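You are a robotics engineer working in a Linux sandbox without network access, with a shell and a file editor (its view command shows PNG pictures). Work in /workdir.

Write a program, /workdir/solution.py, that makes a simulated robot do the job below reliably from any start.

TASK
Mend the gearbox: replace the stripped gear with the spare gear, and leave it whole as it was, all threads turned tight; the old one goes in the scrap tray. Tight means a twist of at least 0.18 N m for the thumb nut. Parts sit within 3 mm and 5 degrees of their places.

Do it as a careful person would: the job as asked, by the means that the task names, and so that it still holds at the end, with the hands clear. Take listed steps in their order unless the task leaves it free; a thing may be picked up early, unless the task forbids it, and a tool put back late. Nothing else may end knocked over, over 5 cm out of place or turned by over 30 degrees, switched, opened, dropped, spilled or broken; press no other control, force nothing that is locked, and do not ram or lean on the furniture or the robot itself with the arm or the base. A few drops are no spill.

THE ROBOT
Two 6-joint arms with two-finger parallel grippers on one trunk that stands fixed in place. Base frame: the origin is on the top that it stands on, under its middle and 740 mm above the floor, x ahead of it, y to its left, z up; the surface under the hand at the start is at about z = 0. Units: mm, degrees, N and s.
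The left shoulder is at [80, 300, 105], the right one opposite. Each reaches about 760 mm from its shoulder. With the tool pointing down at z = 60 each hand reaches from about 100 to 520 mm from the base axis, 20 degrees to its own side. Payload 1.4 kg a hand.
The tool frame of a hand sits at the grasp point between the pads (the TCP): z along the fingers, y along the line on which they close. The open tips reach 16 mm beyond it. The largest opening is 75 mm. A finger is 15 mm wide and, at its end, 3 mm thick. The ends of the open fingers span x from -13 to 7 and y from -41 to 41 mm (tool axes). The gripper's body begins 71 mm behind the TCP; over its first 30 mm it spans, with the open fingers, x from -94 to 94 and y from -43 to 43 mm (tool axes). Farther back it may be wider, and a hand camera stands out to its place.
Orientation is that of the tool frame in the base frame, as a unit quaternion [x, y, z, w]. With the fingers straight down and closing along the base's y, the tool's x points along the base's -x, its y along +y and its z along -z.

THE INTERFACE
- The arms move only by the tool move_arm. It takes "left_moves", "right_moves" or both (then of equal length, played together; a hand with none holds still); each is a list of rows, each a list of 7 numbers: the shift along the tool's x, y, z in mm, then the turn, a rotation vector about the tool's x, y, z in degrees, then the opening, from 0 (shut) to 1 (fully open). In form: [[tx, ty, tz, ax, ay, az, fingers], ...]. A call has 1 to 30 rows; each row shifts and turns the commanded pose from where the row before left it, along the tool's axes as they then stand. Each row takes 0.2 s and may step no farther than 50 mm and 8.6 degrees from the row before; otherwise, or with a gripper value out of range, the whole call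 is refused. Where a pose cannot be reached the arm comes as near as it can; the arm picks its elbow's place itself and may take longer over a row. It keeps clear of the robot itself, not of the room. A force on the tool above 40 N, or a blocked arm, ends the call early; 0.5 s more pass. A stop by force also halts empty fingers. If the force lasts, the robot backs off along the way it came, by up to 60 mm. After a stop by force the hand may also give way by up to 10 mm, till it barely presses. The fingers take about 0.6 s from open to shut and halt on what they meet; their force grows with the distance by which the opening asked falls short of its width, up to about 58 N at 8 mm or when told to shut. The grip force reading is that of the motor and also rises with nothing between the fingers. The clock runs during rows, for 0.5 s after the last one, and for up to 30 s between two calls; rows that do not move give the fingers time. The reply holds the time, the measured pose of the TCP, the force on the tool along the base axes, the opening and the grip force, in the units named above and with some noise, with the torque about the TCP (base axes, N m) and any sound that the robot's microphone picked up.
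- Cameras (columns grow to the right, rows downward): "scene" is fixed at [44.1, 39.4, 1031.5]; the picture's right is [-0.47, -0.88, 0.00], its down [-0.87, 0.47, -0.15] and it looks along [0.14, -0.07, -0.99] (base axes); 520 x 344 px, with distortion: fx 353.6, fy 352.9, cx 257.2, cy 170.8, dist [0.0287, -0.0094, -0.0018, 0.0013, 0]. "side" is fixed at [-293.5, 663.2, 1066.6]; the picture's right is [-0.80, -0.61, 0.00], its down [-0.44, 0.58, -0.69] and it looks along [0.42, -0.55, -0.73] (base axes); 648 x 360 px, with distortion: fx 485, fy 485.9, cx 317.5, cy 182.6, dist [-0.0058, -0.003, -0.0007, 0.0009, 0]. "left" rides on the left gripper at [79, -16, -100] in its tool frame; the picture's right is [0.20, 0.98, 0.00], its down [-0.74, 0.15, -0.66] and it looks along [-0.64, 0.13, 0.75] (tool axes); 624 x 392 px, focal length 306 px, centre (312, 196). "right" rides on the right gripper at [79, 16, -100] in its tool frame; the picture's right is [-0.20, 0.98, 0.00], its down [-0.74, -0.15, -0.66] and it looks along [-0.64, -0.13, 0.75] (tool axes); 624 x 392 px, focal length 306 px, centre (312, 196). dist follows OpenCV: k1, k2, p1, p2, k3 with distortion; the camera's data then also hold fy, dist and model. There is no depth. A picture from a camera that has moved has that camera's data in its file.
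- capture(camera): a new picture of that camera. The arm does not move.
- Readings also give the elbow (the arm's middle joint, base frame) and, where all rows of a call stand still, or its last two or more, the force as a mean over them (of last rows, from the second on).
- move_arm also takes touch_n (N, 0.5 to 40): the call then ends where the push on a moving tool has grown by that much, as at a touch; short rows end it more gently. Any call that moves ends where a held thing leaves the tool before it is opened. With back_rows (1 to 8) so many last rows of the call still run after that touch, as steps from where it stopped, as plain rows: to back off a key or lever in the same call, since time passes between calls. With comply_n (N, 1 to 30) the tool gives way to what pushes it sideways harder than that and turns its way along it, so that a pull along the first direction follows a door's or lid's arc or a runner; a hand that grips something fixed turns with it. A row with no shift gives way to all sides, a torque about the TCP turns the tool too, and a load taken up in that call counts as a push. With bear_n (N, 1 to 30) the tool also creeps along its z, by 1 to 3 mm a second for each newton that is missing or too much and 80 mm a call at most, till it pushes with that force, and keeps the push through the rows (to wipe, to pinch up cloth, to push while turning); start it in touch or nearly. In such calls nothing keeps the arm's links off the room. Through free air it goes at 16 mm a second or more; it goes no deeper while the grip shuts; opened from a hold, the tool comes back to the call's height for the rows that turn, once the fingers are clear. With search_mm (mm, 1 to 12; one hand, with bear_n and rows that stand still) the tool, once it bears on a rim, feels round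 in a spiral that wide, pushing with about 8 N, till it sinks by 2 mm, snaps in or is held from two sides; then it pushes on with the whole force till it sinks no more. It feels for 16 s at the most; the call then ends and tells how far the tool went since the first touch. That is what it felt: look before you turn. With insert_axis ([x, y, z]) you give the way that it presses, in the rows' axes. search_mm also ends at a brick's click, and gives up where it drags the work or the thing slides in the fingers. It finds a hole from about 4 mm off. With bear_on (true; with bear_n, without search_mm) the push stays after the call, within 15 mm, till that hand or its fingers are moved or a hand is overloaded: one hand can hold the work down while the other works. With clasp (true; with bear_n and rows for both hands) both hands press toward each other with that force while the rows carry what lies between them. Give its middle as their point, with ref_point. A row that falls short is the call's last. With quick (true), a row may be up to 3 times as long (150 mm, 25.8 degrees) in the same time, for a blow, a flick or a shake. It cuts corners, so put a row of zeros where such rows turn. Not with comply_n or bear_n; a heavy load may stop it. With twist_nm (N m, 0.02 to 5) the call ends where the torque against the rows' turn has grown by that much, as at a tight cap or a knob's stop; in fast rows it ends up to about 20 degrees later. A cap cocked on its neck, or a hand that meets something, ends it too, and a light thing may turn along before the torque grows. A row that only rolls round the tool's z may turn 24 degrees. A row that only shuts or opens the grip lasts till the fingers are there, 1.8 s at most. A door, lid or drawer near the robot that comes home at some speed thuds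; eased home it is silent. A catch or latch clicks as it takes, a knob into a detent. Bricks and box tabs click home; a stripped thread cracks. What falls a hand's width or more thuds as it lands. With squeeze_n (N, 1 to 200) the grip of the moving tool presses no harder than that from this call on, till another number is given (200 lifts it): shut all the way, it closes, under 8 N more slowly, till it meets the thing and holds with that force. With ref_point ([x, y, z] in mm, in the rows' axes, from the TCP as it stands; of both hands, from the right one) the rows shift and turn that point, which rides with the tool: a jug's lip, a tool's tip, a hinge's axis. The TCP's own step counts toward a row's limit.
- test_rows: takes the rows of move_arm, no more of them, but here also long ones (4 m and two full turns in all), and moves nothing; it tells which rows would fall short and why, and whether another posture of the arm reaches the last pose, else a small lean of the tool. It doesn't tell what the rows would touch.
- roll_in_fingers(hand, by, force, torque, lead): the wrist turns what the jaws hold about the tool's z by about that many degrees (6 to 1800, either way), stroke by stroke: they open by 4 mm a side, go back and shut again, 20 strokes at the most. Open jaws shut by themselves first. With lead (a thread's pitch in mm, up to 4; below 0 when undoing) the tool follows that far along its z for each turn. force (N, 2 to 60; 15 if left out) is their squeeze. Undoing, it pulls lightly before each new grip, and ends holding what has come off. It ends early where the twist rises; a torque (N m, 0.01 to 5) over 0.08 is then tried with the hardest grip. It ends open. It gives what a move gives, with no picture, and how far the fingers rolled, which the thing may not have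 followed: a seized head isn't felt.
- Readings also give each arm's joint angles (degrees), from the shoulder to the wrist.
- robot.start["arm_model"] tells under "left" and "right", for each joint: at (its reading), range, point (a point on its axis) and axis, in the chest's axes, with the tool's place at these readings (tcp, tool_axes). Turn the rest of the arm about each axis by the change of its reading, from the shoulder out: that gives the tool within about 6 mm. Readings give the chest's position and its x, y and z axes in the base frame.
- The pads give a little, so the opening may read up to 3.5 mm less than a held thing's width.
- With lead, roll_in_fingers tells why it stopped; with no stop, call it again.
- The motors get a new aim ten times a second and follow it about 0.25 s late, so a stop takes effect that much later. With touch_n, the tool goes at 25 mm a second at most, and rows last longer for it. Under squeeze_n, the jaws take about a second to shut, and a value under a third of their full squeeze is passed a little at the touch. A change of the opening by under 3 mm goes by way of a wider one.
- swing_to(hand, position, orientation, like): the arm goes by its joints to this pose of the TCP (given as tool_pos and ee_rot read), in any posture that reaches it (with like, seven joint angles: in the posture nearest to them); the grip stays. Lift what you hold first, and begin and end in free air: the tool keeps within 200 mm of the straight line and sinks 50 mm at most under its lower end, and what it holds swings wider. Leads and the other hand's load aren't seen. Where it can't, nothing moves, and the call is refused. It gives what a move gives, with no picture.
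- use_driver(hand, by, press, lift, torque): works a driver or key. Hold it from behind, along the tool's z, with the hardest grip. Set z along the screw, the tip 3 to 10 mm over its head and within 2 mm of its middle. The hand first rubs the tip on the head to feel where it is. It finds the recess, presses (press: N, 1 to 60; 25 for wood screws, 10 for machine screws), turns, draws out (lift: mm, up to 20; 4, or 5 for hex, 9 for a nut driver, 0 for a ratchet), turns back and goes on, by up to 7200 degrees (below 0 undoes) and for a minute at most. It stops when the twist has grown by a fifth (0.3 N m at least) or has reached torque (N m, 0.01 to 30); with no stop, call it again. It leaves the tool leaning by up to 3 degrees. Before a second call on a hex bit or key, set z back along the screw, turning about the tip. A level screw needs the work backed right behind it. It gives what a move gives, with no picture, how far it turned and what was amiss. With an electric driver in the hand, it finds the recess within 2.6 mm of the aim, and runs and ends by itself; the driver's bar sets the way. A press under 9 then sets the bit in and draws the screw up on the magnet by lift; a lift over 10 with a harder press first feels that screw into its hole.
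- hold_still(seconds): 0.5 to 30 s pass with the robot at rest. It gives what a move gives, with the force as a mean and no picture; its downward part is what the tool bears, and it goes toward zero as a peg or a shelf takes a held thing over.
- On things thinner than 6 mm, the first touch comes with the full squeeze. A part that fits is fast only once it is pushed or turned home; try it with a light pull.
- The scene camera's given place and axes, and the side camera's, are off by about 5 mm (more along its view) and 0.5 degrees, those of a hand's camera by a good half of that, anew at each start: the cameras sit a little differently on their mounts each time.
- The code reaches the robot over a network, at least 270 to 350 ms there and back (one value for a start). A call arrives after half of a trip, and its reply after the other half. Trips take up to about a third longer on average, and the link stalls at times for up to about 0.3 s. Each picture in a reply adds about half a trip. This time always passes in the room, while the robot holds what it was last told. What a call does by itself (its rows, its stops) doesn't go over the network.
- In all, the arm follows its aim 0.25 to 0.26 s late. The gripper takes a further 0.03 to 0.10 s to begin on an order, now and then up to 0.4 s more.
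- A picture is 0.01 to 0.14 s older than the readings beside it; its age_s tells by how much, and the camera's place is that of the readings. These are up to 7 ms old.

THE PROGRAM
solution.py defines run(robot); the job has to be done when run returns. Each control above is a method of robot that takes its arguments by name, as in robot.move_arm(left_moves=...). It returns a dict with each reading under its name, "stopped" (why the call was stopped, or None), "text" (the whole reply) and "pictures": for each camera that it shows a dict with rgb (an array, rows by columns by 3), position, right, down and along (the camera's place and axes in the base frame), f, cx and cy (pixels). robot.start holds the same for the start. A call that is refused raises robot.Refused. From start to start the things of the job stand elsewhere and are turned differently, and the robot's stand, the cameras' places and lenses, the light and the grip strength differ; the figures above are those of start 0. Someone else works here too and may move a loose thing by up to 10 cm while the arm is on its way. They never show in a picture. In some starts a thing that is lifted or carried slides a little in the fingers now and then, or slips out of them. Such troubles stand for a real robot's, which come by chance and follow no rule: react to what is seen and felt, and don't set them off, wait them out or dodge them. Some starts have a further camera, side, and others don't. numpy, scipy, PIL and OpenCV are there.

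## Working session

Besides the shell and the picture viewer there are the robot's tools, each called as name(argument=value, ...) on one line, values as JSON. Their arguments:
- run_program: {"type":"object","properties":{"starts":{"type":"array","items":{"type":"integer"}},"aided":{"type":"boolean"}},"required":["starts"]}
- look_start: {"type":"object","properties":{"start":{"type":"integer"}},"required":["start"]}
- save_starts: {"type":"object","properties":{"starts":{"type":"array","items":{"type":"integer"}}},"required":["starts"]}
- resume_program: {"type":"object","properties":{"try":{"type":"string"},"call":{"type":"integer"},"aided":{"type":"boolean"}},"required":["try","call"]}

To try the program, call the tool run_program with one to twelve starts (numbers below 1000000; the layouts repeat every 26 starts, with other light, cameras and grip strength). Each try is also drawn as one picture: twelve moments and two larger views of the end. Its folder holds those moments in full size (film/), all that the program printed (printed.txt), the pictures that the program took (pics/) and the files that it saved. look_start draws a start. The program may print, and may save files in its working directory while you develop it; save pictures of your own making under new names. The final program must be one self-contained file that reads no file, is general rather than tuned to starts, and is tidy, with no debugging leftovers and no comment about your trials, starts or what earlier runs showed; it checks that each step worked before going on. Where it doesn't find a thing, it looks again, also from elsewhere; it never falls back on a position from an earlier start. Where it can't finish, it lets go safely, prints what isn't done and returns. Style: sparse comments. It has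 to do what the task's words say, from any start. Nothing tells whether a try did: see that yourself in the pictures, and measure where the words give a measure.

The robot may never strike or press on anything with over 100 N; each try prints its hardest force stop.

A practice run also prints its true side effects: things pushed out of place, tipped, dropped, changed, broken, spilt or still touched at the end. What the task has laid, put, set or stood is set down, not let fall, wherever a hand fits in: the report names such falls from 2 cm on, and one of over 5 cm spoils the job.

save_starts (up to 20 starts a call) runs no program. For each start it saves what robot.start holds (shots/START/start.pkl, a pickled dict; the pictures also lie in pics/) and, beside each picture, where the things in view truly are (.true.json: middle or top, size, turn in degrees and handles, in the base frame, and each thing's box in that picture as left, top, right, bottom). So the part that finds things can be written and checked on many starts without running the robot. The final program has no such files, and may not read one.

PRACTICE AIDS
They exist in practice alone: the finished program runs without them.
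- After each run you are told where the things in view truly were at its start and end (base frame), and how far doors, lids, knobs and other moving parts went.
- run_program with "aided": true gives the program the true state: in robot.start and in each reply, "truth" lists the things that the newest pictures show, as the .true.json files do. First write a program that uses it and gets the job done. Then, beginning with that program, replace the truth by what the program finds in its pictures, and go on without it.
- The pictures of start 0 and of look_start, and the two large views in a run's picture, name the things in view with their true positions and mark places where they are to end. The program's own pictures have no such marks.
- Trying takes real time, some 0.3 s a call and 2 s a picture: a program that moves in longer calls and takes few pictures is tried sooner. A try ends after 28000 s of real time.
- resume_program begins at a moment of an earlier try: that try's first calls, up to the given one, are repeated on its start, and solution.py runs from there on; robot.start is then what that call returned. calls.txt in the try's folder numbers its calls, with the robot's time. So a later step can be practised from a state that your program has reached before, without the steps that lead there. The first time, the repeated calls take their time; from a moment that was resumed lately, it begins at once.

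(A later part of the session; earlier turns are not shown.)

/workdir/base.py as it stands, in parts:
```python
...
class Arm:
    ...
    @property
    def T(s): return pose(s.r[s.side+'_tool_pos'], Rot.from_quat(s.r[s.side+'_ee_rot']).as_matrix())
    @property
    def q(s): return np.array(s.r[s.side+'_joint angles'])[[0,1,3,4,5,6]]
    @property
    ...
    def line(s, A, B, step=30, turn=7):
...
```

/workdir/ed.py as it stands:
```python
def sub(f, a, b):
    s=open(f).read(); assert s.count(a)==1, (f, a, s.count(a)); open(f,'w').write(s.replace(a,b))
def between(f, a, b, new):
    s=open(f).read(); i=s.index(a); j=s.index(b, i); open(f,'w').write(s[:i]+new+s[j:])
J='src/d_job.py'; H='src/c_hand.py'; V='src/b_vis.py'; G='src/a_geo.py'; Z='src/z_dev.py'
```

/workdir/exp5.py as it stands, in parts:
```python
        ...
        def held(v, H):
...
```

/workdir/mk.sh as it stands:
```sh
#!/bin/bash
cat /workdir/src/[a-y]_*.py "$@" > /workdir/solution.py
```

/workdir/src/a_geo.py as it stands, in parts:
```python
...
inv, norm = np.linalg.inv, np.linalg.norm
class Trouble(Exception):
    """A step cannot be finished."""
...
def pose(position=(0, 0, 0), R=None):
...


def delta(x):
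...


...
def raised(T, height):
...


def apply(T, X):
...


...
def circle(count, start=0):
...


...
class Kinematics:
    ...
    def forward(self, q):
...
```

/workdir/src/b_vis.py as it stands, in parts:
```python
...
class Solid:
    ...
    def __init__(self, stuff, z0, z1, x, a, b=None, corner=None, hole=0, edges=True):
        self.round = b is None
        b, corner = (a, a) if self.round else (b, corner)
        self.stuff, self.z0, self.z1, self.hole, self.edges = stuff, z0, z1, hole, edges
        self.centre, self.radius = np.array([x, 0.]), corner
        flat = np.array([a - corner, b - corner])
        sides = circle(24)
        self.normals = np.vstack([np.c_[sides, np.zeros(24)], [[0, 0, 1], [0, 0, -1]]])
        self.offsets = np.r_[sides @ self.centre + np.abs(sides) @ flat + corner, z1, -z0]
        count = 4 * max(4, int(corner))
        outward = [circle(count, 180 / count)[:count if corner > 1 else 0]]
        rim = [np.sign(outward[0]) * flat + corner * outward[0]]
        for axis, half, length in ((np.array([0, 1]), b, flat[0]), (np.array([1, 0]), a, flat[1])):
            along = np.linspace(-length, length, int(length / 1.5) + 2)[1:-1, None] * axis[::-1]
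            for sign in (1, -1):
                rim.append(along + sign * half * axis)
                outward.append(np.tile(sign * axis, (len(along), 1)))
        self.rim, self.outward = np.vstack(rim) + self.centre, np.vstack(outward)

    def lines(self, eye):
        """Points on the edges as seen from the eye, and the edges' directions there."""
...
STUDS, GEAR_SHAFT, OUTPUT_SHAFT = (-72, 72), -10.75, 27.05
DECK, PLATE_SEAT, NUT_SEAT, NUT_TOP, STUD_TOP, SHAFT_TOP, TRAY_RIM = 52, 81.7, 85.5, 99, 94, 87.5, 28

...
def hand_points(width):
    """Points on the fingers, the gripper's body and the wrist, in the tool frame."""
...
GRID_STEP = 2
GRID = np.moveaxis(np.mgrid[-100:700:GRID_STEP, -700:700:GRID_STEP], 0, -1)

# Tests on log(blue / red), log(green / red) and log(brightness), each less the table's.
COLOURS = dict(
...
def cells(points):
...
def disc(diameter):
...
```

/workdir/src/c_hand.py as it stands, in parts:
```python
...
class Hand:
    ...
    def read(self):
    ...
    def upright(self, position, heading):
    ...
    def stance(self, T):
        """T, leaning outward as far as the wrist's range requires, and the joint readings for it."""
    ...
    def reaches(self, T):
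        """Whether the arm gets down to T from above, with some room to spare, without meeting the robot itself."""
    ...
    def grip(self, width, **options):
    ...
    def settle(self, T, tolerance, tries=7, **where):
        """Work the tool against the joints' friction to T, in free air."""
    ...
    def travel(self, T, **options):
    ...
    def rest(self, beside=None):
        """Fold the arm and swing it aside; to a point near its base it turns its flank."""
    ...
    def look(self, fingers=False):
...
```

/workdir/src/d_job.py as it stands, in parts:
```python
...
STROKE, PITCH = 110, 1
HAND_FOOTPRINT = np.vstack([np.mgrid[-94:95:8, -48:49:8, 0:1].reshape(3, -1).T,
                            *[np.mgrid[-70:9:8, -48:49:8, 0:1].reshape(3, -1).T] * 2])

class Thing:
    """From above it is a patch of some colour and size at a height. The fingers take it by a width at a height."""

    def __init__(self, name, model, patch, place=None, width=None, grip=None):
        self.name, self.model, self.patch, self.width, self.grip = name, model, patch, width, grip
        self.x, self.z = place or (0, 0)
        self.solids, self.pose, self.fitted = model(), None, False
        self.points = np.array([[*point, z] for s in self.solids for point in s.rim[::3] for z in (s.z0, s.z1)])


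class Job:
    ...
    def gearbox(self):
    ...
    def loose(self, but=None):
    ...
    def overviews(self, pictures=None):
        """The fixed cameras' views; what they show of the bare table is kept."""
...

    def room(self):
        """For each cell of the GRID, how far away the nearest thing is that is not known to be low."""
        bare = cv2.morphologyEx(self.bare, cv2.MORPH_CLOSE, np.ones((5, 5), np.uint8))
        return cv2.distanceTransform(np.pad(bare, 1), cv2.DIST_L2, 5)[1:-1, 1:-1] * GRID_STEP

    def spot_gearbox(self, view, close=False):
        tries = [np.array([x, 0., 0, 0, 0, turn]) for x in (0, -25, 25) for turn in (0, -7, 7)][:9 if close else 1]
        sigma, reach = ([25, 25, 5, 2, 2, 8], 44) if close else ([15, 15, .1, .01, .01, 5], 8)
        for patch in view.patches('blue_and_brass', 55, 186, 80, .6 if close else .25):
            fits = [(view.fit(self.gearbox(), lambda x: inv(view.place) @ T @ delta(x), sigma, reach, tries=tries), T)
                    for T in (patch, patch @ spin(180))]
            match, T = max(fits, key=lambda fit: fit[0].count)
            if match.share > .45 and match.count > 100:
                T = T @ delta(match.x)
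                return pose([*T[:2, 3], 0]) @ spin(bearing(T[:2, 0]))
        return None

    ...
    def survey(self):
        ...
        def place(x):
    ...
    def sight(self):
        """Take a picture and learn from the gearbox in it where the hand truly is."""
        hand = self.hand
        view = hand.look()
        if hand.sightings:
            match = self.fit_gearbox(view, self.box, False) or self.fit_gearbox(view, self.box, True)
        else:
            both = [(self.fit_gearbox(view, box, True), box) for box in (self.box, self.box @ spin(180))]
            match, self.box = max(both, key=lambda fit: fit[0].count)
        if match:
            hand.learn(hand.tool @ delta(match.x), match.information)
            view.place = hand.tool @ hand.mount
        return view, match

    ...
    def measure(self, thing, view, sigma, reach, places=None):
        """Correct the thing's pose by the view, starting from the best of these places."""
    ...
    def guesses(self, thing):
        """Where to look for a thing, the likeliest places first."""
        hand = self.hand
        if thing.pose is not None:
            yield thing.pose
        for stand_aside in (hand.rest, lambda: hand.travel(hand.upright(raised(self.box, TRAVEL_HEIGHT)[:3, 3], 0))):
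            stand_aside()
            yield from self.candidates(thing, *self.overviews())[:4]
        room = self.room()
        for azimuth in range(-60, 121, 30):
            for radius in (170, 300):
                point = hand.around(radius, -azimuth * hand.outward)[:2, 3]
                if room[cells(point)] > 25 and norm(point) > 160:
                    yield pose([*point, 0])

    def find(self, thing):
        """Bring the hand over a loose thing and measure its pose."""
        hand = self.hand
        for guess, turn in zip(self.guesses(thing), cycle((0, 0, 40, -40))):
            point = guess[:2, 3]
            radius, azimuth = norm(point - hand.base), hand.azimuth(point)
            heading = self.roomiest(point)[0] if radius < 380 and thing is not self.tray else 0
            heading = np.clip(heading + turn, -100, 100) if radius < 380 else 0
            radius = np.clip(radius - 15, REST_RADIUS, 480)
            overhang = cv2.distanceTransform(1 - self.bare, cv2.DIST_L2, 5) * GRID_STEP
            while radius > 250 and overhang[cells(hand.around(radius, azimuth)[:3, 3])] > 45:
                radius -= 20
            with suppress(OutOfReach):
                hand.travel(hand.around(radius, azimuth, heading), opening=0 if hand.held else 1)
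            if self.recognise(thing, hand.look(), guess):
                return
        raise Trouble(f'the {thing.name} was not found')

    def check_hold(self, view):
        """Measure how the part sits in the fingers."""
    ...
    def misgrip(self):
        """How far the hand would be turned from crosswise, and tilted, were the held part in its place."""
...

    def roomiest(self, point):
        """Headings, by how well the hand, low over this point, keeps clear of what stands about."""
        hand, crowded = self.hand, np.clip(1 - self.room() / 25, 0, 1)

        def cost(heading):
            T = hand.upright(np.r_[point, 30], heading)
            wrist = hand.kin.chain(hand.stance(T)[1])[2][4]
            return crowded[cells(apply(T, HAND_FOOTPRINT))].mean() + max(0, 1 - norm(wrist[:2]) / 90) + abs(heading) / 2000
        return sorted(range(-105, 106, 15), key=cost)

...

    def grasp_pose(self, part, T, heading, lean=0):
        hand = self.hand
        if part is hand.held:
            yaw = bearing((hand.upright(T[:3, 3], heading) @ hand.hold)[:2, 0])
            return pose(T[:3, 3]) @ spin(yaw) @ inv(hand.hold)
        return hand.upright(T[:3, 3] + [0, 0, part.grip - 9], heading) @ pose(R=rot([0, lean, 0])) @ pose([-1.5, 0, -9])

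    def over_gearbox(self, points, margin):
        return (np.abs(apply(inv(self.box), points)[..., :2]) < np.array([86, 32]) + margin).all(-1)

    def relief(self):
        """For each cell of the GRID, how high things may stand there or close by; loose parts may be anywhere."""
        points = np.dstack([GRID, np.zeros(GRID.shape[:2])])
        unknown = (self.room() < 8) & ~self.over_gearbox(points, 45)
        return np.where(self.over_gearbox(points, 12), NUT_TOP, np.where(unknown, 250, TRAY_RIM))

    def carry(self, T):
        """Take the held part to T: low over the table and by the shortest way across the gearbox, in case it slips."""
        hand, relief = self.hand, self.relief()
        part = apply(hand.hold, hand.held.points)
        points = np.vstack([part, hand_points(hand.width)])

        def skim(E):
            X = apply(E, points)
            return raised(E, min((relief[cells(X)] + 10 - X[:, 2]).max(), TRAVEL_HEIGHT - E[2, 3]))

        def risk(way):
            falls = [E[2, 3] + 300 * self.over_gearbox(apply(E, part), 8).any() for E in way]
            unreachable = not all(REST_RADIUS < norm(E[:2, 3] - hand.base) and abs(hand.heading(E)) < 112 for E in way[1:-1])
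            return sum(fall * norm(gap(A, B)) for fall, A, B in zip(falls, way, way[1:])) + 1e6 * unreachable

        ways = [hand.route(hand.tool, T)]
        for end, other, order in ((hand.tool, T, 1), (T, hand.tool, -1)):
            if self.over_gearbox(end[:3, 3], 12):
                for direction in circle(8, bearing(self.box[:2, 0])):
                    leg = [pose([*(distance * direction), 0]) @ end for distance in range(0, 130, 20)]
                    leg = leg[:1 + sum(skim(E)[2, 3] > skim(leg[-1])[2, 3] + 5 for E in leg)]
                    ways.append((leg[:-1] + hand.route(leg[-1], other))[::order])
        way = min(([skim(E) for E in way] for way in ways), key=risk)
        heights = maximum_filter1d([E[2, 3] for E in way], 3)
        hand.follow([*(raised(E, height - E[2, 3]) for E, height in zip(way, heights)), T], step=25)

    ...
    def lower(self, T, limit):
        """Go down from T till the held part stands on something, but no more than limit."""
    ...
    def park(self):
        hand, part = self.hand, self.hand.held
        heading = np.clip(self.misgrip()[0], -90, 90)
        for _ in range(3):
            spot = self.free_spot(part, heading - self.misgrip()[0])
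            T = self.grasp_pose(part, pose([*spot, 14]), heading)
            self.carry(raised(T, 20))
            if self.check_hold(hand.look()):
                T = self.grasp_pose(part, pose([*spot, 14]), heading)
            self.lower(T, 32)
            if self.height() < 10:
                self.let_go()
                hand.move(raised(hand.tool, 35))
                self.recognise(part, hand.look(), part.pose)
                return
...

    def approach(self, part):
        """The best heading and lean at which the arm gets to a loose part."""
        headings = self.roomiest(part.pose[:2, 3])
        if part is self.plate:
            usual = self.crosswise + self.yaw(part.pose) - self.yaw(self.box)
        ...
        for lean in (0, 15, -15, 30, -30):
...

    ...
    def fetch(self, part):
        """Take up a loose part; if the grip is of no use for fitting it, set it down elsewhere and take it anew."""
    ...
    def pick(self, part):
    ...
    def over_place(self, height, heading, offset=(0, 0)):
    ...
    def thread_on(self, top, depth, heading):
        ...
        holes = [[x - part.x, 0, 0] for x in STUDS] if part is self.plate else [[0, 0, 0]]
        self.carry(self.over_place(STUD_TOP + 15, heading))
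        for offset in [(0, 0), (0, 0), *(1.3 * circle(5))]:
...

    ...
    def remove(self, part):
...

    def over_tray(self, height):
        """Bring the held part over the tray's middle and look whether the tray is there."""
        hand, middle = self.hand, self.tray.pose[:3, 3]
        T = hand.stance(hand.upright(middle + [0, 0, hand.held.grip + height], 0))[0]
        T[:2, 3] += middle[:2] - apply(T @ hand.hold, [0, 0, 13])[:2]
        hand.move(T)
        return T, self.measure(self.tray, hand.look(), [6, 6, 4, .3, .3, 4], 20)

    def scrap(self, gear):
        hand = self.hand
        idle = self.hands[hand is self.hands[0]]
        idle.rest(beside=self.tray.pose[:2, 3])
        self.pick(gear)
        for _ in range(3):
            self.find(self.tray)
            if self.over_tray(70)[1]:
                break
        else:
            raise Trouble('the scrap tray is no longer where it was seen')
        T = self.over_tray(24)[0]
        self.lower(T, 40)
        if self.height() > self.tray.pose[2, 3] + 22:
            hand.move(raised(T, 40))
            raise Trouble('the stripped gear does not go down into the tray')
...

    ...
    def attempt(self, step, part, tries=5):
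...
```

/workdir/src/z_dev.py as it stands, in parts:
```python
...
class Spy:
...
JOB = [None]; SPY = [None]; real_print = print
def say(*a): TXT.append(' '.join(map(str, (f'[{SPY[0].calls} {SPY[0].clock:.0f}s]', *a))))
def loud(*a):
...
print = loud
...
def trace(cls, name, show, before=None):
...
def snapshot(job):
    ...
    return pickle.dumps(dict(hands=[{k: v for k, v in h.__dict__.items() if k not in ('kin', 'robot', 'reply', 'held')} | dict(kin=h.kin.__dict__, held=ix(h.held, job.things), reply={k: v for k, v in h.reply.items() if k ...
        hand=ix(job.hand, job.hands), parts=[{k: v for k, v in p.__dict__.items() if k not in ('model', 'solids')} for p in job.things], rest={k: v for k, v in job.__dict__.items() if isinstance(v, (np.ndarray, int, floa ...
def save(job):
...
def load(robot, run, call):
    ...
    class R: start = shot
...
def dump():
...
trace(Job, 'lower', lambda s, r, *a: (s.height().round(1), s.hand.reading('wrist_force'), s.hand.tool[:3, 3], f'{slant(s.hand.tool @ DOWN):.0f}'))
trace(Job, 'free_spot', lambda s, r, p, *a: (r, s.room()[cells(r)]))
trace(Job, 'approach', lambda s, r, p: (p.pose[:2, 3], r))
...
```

View /workdir/v/a.png

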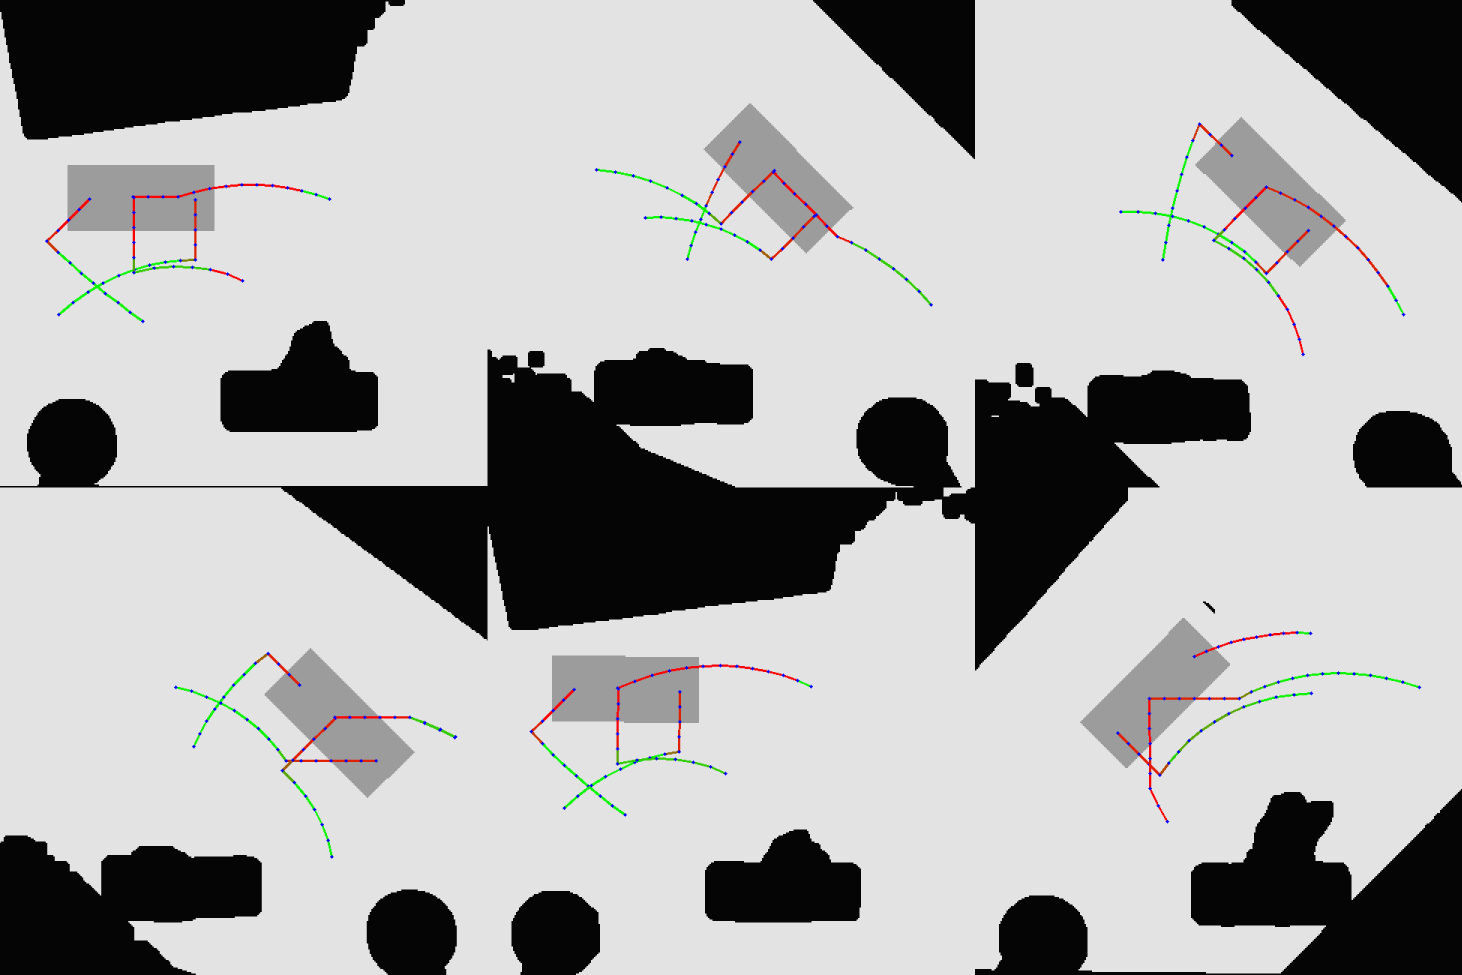

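```bash
cd /workdir; cat > /tmp/e3.py <<'E'
import sys; sys.path.insert(0,'/workdir')
from ed import *
between(J, "HAND_FOOTPRINT =", "\n\nclass Thing", "")
between(J, "    def room(self):", "    def spot_gearbox", '''    def over_gearbox(self, points, margin):
        return (np.abs((points[..., :2] - self.box[:2, 3]) @ self.box[:2, :2]) < np.array([86, 32]) + margin).all(-1)

    def relief(self, but=None):
        """For each cell of the GRID, how high things stand there; what has not been seen to be low counts as tall."""
        low = cv2.morphologyEx(self.bare, cv2.MORPH_CLOSE, np.ones((5, 5), np.uint8)) | self.over_gearbox(GRID, 45)
        relief = np.pad(250 * (1 - low[1:-1, 1:-1]), 1, constant_values=250)
        for solids, T in [(self.gearbox(), self.box), *((thing.solids, thing.pose) for thing in self.loose(but))]:
            for X in (apply(T, solid.corners) for solid in solids):
                layer, hull = np.zeros_like(relief), cv2.convexHull(np.int32(cells(X)[::-1]).T)
                cv2.drawContours(layer, [hull], 0, X[:, 2].max(), 3 if solids is self.tray.solids else cv2.FILLED)
                relief = np.maximum(relief, layer)
        return relief

    def room(self, but=None):
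        """For each of the LEVELS and each cell, how far it is sideways to the nearest thing."""
        relief = self.relief(but)
        return np.array([cv2.distanceTransform(np.uint8(relief <= max(z - 4, 0)), cv2.DIST_L2, 5) for z in LEVELS]) * GRID_STEP

''')
sub(J, "        room = self.room()\n        for azimuth in range(-60", "        room = self.room(thing)[0]\n        for azimuth in range(-60")
between(J, "    def roomiest(self, point):", "    def grasp_pose", '''    def crowding(self, room, T, points):
        """From 0, where these points of the tool have room to spare at T, to more than 1, where they meet something."""
        X = apply(T, points)
        levels = np.clip(np.searchsorted(LEVELS, X[:, 2], 'right') - 1, 0, None)
        near = np.clip(1 - room[(levels, *cells(X))] / 25, 0, 1) ** 2
        wrist = apply(T, [0, 0, -140])[:2]
        return near.max() + near.mean() + max(0, 1 - norm(wrist) / 130)

    def roomiest(self, point, but):
        """Headings, by how well the hand, low over this point, keeps clear of what stands about."""
        room, points = self.room(but), hand_points(40)
        return sorted(range(-105, 106, 15), key=lambda heading: abs(heading) / 2000
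                      + self.crowding(room, self.hand.upright(np.r_[point, 20], heading), points))

    def free_spot(self):
        """The tool's pose for setting the held part down: with room round it, and on a short way to its place."""
        hand, part = self.hand, self.hand.held
        room, home = self.room(part), apply(self.home(part), part.points[::4])
        points = np.vstack([hand_points(part.width + 15), apply(hand.hold, part.points)])

        def cost(T):
            shift = apply(T @ hand.hold, part.points[::4]) - home if part is self.plate else (T @ hand.hold - self.home(part))[:3, 3]
            over = self.over_gearbox(home + np.linspace(0, 1, 16)[:, None, None] * shift, 12).any(1).mean()
            return norm(shift[..., :2], axis=-1).max() * (1 + 3 * over) + 600 * self.crowding(room, T, points) + abs(hand.heading(T)) / 5

        spots = GRID[::8, ::8].reshape(-1, 2)
        spots = spots[(np.abs(norm(spots - hand.base, axis=1) - 275) < 95) & (room[0][cells(spots)] > 30)]
        spots = spots[np.argsort(norm(spots - self.home(part)[:2, 3], axis=1))[:250]]
        options = [self.grasp_pose(part, pose([*spot, 0]), heading) for spot in spots for heading in range(-90, 91, 18)]
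        for T in sorted(options, key=cost)[:40:2]:
            if self.crowding(room, T, points) < .7 and hand.reaches(T):
                return T
        raise Trouble(f'there is no room on the table for the {part.name}')

''')
between(J, "    def over_gearbox(self, points, margin):\n        return (np.abs(apply(inv", "    def carry", "")
sub(J, "        hand, relief = self.hand, self.relief()\n", "        hand = self.hand\n        relief = np.maximum(cv2.dilate(self.relief(hand.held), disc(28)), TRAY_RIM)\n")
between(J, "        heading = np.clip(self.misgrip()[0], -90, 90)", "            self.lower(T, 32)", '''        for _ in range(3):
            T = self.free_spot()
            spot, heading = (T @ hand.hold)[:2, 3], hand.heading(T)
            self.carry(raised(T, 34))
            self.check_hold(hand.look())
            T = self.grasp_pose(part, pose([*spot, 14]), heading)
''')
sub(J, "        headings = self.roomiest(part.pose[:2, 3])\n", "        headings = self.roomiest(part.pose[:2, 3], part)\n")
sub(J, "self.roomiest(point)[0]", "self.roomiest(point, thing)[0]")
sub(J, "        self.points = np.array([[*point, z] for s in self.solids for point in s.rim[::3] for z in (s.z0, s.z1)])\n", "        self.points = np.vstack([solid.corners for solid in self.solids])\n")
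sub(V, "        self.rim, self.outward = np.vstack(rim) + self.centre, np.vstack(outward)\n", "        self.rim, self.outward = np.vstack(rim) + self.centre, np.vstack(outward)\n        self.corners = np.array([[*point, z] for z in (z0, z1) for point in self.rim[::2]])\n")
sub(V, "GRID = np.moveaxis(np.mgrid[-100:700:GRID_STEP, -700:700:GRID_STEP], 0, -1)\n", "GRID = np.moveaxis(np.mgrid[-100:700:GRID_STEP, -700:700:GRID_STEP], 0, -1)\nLEVELS = np.arange(0, 121, 3)\n")
sub(V, "NUT_SEAT, NUT_TOP, STUD_TOP, SHAFT_TOP, TRAY_RIM = 52, 81.7, 85.5, 99, 94,", "NUT_SEAT, STUD_TOP, SHAFT_TOP, TRAY_RIM = 52, 81.7, 85.5, 94,")
sub(Z, "trace(Job, 'free_spot', lambda s, r, p, *a: (r, s.room()[cells(r)]))", "trace(Job, 'free_spot', lambda s, r, *a: (r[:3, 3], round(s.hand.heading(r))))")
sub(Z, "k not in ('model', 'solids')", "k not in ('model', 'solids', 'points')")
E
python /tmp/e3.py; cat > t20.py <<'E'
import sys, pickle, zlib, numpy as np, cv2, glob, time
src=''.join(open(f).read() for f in sorted(glob.glob('src/[a-y]_*.py')))+open('src/z_dev.py').read()
exec(src)
def put(h,T):
    q=h.stance(T)[1]; R=h.kin.forward(q); h.reply=dict(h.reply); h.reply[h.side+'_tool_pos']=R[:3,3]; h.reply[h.side+'_ee_rot']=Rotation.from_matrix(R[:3,:3]).as_quat(); h.reply[h.side+'_joint angles']=np.insert(q,2,0); h.reply[h.side+'_width']=17
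ims=[]
for run in sys.argv[1:]:
    tr=open(f'runs/{run}/trace.txt').read().split('\n')
    c=[int(l.split()[0][1:]) for l in tr if '== remove' in l][0]
    job=load(None,run,c); h=job.hand; W=[]; h.follow=lambda way,**k: W.append(way); h.reaches=lambda T: True
    for part in (*job.nuts, job.plate, job.spare):
        t=time.time()
        if part is job.spare: job.old.fitted=False; job.old.pose=None
        T=job.grasp_pose(part,part.pose,job.crosswise if part is job.plate else 110 if part in job.nuts else 0); put(h,raised(T,22)); h.held=part; part.fitted=False; h.hold=inv(T)@part.pose
        if part is job.spare: im=job.relief(part); job.carry(job.over_place(STUD_TOP+15, job.crosswise))
        else:
            T=job.free_spot(); job.carry(raised(T,34)); part.pose=T@h.hold
        h.held=None
        print(run,part.name,round(h.heading(W[-1][-1])),[int(E[2,3]) for E in W[-1]], f'{time.time()-t:.1f}')
    im=cv2.resize(np.dstack([255-np.where(im>0,np.clip(im*1.+40,0,255),0).astype(np.uint8)]*3),None,fx=2,fy=2,interpolation=0)
    for way in W:
        for A,B in zip(way,way[1:]):
            p=lambda E:(int(E[1,3]+700),int(E[0,3]+100))
            cv2.line(im,p(A),p(B),(0,int(np.clip(255-(A[2,3]-55)*3,0,255)),int(np.clip((A[2,3]-55)*3,0,255))),2); cv2.circle(im,p(A),2,(255,0,0),-1)
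    y=int(h.base[1]+700); ims.append(im[50:700, y-400 if y>700 else y-250:][:, :650][::-1,::-1])
while len(ims)%4: ims.append(ims[0]*0)
cv2.imwrite('v/a.png',cv2.resize(np.vstack([np.hstack(ims[i:i+4]) for i in range(0,len(ims),4)]),None,fx=.6,fy=.6,interpolation=cv2.INTER_AREA))
E
python t20.py 026_start402 026_start404 026_start405 026_start400 026_start403 023_start62 023_start64 023_start65 023_start67 023_start74 023_start75 023_start77 | cut -c1-130
```

```text
026_start402 thumb nut 0 [123, 123, 123, 102, 57, 57, 57, 57, 57, 57, 57, 57, 57, 53] 0.6
026_start402 thumb nut -54 [123, 123, 123, 123, 123, 118, 115, 110, 101, 90, 58, 57, 57, 57, 53] 0.5
026_start402 bearing plate -54 [124, 124, 124, 99, 82, 58, 58, 58, 54] 0.6
026_start402 spare gear -38 [71, 71, 71, 86, 95, 114, 123, 131, 131, 131, 142] 0.1
026_start404 thumb nut 18 [123, 123, 123, 109, 57, 57, 57, 57, 57, 57, 57, 53] 0.5
026_start404 thumb nut 0 [123, 123, 123, 123, 118, 110, 95, 71, 57, 57, 53] 0.6
026_start404 bearing plate -36 [124, 124, 124, 99, 82, 58, 58, 58, 54] 0.6
026_start404 spare gear -21 [71, 71, 71, 71, 71, 71, 128, 137, 137, 137, 137, 137, 131, 131, 142] 0.1
026_start405 thumb nut 54 [123, 123, 123, 109, 76, 57, 53] 0.5
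026_start405 thumb nut 0 [123, 123, 123, 123, 118, 109, 94, 57, 57, 57, 53] 0.5
026_start405 bearing plate -36 [124, 124, 124, 99, 82, 58, 58, 58, 54] 0.6
026_start405 spare gear -17 [71, 71, 71, 71, 71, 71, 71, 71, 71, 71, 86, 121, 130, 130, 130, 142] 0.1
026_start400 thumb nut 54 [123, 123, 123, 109, 76, 57, 53] 0.5
026_start400 thumb nut 0 [123, 123, 123, 123, 118, 114, 100, 63, 57, 57, 53] 0.5
026_start400 bearing plate -36 [124, 124, 124, 99, 82, 58, 58, 58, 58, 58, 58, 54] 0.6
026_start400 spare gear -1 [71, 71, 86, 94, 114, 123, 130, 130, 130, 142] 0.1
026_start403 thumb nut -18 [123, 123, 123, 75, 57, 57, 57, 57, 57, 57, 57, 57, 57, 53] 0.6
026_start403 thumb nut 0 [123, 123, 123, 123, 118, 110, 101, 64, 57, 57, 53] 0.5
026_start403 bearing plate 36 [124, 124, 124, 99, 82, 58, 58, 58, 54] 0.6
026_start403 spare gear 15 [71, 71, 71, 71, 71, 86, 122, 131, 131, 131, 142] 0.0
023_start62 thumb nut 54 [123, 123, 123, 110, 76, 57, 53] 0.5
023_start62 thumb nut 0 [123, 123, 123, 123, 118, 110, 95, 57, 57, 57, 53] 0.5
023_start62 bearing plate -36 [124, 124, 124, 99, 82, 58, 58, 58, 58, 58, 54] 0.6
023_start62 spare gear -3 [71, 71, 86, 94, 114, 123, 131, 131, 131, 142] 0.1
023_start64 thumb nut 0 [123, 123, 123, 96, 57, 57, 57, 57, 57, 57, 57, 57, 57, 53] 0.5
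023_start64 thumb nut -18 [123, 123, 123, 123, 118, 110, 101, 89, 71, 57, 57, 53] 0.5
023_start64 bearing plate -54 [124, 124, 124, 99, 82, 58, 58, 58, 54] 0.6
023_start64 spare gear -39 [71, 71, 71, 71, 71, 86, 122, 131, 131, 131, 142] 0.0
023_start65 thumb nut -72 [123, 123, 123, 110, 76, 57, 57, 57, 57, 57, 57, 57, 57, 57, 57, 57, 57, 57, 57, 53] 0.5
023_start65 thumb nut 0 [123, 123, 123, 123, 118, 110, 90, 57, 57, 57, 53] 0.5
023_start65 bearing plate 54 [124, 124, 124, 99, 82, 58, 58, 58, 58, 58, 54] 0.6
023_start65 spare gear 14 [71, 71, 71, 71, 71, 86, 122, 131, 131, 131, 142] 0.0
023_start67 thumb nut 36 [123, 123, 123, 110, 76, 57, 57, 57, 57, 57, 57, 53] 0.6
023_start67 thumb nut 0 [123, 123, 123, 123, 118, 115, 101, 64, 57, 57, 53] 0.5
023_start67 bearing plate -18 [124, 124, 124, 99, 82, 58, 58, 58, 54] 0.6
023_start67 spare gear -19 [71, 71, 71, 71, 71, 71, 71, 71, 71, 71, 86, 122, 131, 131, 131, 142] 0.1
023_start74 thumb nut 36 [123, 123, 123, 109, 57, 57, 57, 57, 57, 57, 53] 0.5
023_start74 thumb nut 0 [123, 123, 123, 123, 118, 109, 94, 57, 57, 57, 53] 0.6
023_start74 bearing plate -36 [124, 124, 124, 99, 82, 58, 58, 58, 54] 0.6
023_start74 spare gear -21 [71, 71, 71, 71, 71, 71, 71, 71, 71, 71, 86, 94, 114, 123, 130, 130, 130, 142] 0.1
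023_start75 thumb nut 0 [123, 123, 123, 102, 57, 57, 57, 57, 57, 57, 57, 57, 57, 53] 0.5
023_start75 thumb nut 0 [123, 123, 123, 123, 118, 97, 89, 71, 57, 57, 53] 0.5
023_start75 bearing plate -54 [124, 124, 124, 99, 82, 58, 58, 58, 54] 0.6
023_start75 spare gear -43 [71, 71, 71, 71, 71, 71, 71, 71, 71, 71, 71, 71, 71, 71, 94, 114, 123, 131, 131, 131, 142] 0.1
023_start77 thumb nut 54 [123, 123, 123, 75, 57, 57, 57, 57, 53] 0.5
023_start77 thumb nut 0 [123, 123, 123, 123, 118, 110, 90, 57, 57, 57, 53] 0.5
023_start77 bearing plate 54 [124, 124, 124, 99, 82, 58, 58, 58, 58, 58, 58, 58, 54] 0.6
023_start77 spare gear 14 [71, 71, 71, 71, 71, 71, 71, 71, 86, 122, 131, 131, 131, 142] 0.1
```

View /workdir/v/a.png

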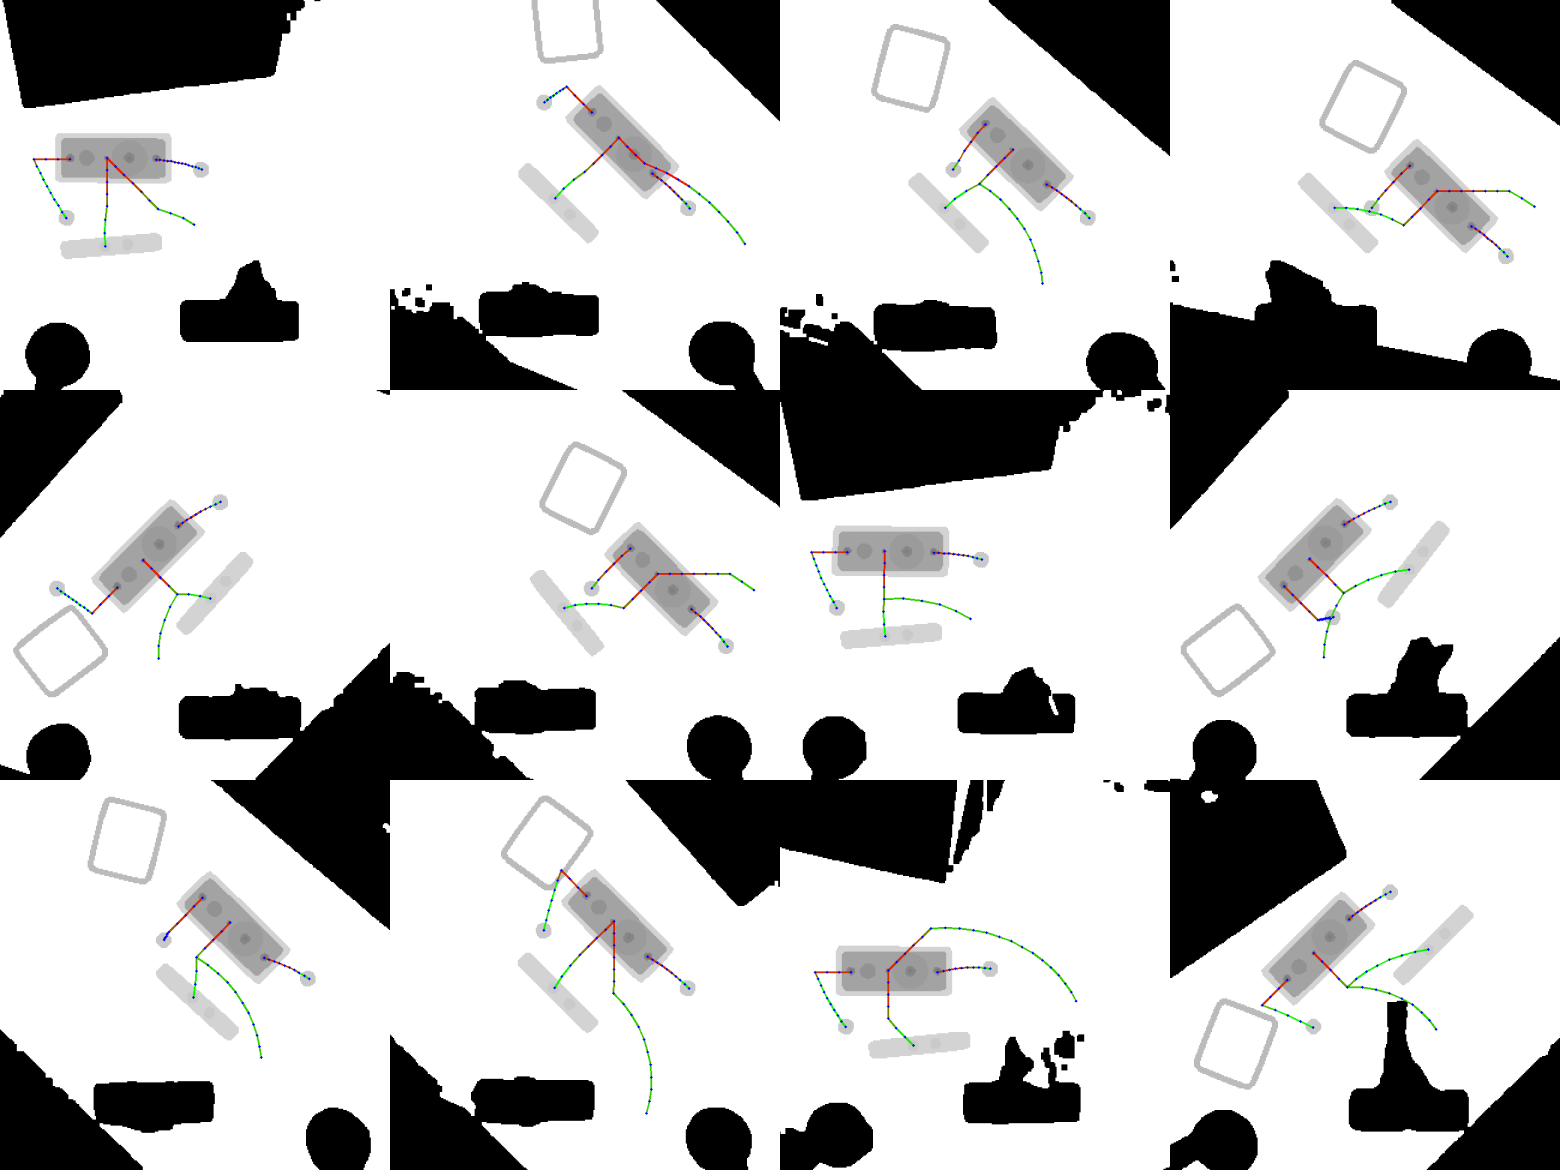

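```bash
cd /workdir; cat > /tmp/e4.py <<'E'
import sys; sys.path.insert(0,'/workdir')
from ed import *
sub(J, "np.pad(250 * (1 - low[1:-1, 1:-1]), 1, constant_values=250)", "np.pad(np.float32(1 - low[1:-1, 1:-1]), 1, constant_values=1) * 250")
sub(J, """        way = min(([skim(E) for E in way] for way in ways), key=risk)
""", """        way = [skim(hand.stance(E)[0]) for E in min(([skim(E) for E in way] for way in ways), key=risk)]
""")
sub(J, "self.carry(self.over_place(STUD_TOP + 15, heading))", "self.carry(self.over_place(top + 12, heading))")
between(J, "    def over_tray(self, height):", "        self.lower(T, 40)", '''    def over_tray(self, height):
        """The pose at which the held part is this high over the tray's middle."""
        hand, middle = self.hand, self.tray.pose[:3, 3]
        T = hand.stance(hand.upright(middle + [0, 0, hand.held.grip + height], 0))[0]
        T[:2, 3] += middle[:2] - apply(T @ hand.hold, [0, 0, 13])[:2]
        return T

    def scrap(self, gear):
        hand = self.hand
        idle = self.hands[hand is self.hands[0]]
        idle.rest(beside=self.tray.pose[:2, 3])
        self.find(self.tray)
        self.pick(gear)
        for _ in range(3):
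            self.carry(self.over_tray(45))
            if self.measure(self.tray, hand.look(), [6, 6, 4, .3, .3, 4], 20):
                break
            self.find(self.tray)
        else:
            raise Trouble('the scrap tray is no longer where it was seen')
        T = self.over_tray(24)
        hand.move(raised(T, 21), T)
''')
E
python /tmp/e4.py; cat > src/zz_drop.py <<'E'


import random
DROP = dict(left=None, high=True, at=None)
_getattr = Spy.__getattr__
def __getattr__(s, name):
    call = _getattr(s, name)
    if name != 'move_arm': return call
    def move(**kw):
        job = JOB[0]; h = job.hand; key = h and h.side + '_moves'
        if not (h and DROP['left'] is not None and key in kw and h.held and not h.held.fitted and kw[key][-1][6] == 0): return call(**kw)
        rows, T = [list(r) for r in kw[key]], h.command
        for k, row in enumerate(rows):
            T = T @ delta(row[:6]); X = (h.tool @ inv(h.read) @ T @ h.hold)[:3, 3]
            if DROP['high'] is None or (X[2] > 50) == DROP['high']: DROP['left'] -= 1
            if DROP['left'] < 0: break
        else: return call(**kw)
        DROP['left'] = None; name = h.held.name; k = max(k - 1, 0)
        rows = (rows + [[0] * 7] * 6)[:min(k + 6, 30)]; rows = [list(r) for r in rows]
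        for row in rows[k:k + 2]: row[6] = (h.width + 4) / 75
        r = call(**{**kw, key: rows}); s.hold_still(seconds=2.5); r = dict(s.hold_still(seconds=.5)); s.capture(camera='scene')
        others = [t.pose[:3, 3] if not t.fitted else job.home(t)[:3, 3] for t in job.things if t.name == name and t is not h.held]
        ts = [t for t in s.truth if t['name'] == name and all(norm(t['centre'][:2] - o[:2]) > 12 for o in others)]
        DROP['at'] = ts[0] if ts else None
        loud('DROP', name, apply(inv(job.box), X).round().astype(int), '->', *([apply(inv(job.box), ts[0]['centre']).round().astype(int), ts[0]['tilt']] if ts else ['unseen']), f"w {r[h.side + '_width']}")
        r['stopped'] = 'the held thing left the tool'
        return r
    return move
Spy.__getattr__ = __getattr__
def pictures_of(job, t):
    h = job.hand; c = np.array(t['centre'])
    if not 130 < norm(c[:2] - h.base) < 450: return
    for heading in (-80, 0, 80):
        h.travel(h.upright(np.r_[c[:2], 135], heading), opening=1); job.sight()
    h.rest(); job.overviews(); say('PICS', t)
def cycles(job, parts, top, count):
    h = job.hand
    for i in range(count):
        if not parts: break
        part = parts[i % len(parts)]
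        try:
            job.fetch(part); DROP.update(high=random.random() < .8, at=None); DROP['left'] = random.randint(0, 22 if DROP['high'] else 8)
            job.carry(job.over_place(top + 12, job.crosswise)); job.check_hold(job.sight()[0])
            h.settle(job.over_place(top + 8, job.crosswise), .8, 2); job.sight(); job.park(); DROP['left'] = None
        except Trouble as t:
            if DROP['left'] is not None or 'slipped' not in str(t): loud('trouble', t)
            DROP['left'] = None; t = DROP['at']
            if h.held: job.park(); continue
            h.grip(40); h.move(raised(h.tool, 25))
            if not t or t['tilt'] > 5 or t['foot_top_z'][0] > 2:
                parts.remove(part); part.pose = None
                if t: pictures_of(job, t)
                if t and t['foot_top_z'][0] > 60: raise Trouble('blocked')
def run(robot):
    random.seed(int(robot.start['pictures']['scene']['rgb'].sum()))
    robot = SPY[0] = Spy(robot); job = JOB[0] = Job(robot)
    try:
        job.survey()
        for part in job.things:
            if part.fitted: part.pose = job.home(part)
        for nut in job.nuts: job.attempt(job.remove, nut)
        cycles(job, list(job.nuts), STUD_TOP, 5)
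        job.attempt(job.remove, job.plate); job.attempt(job.scrap, job.old)
        cycles(job, [job.spare], SHAFT_TOP, 4)
        cycles(job, [job.plate], STUD_TOP, 4)
    except Trouble as t: loud('stop', t)
    finally: dump()
E
./mk.sh src/z_dev.py src/zz_drop.py; python t20.py 023_start77 | cut -c1-150
```

```text
023_start77 thumb nut 54 [123, 123, 123, 75, 57, 57, 57, 57, 53] 0.6
023_start77 thumb nut 0 [123, 145, 145, 145, 145, 145, 145, 145, 145, 145, 53] 0.5
023_start77 bearing plate 54 [145, 145, 145, 145, 145, 145, 145, 145, 58, 58, 54] 0.6
023_start77 spare gear 14 [145, 145, 145, 145, 145, 145, 145, 145, 145, 145, 145, 145, 145, 142] 0.1
```

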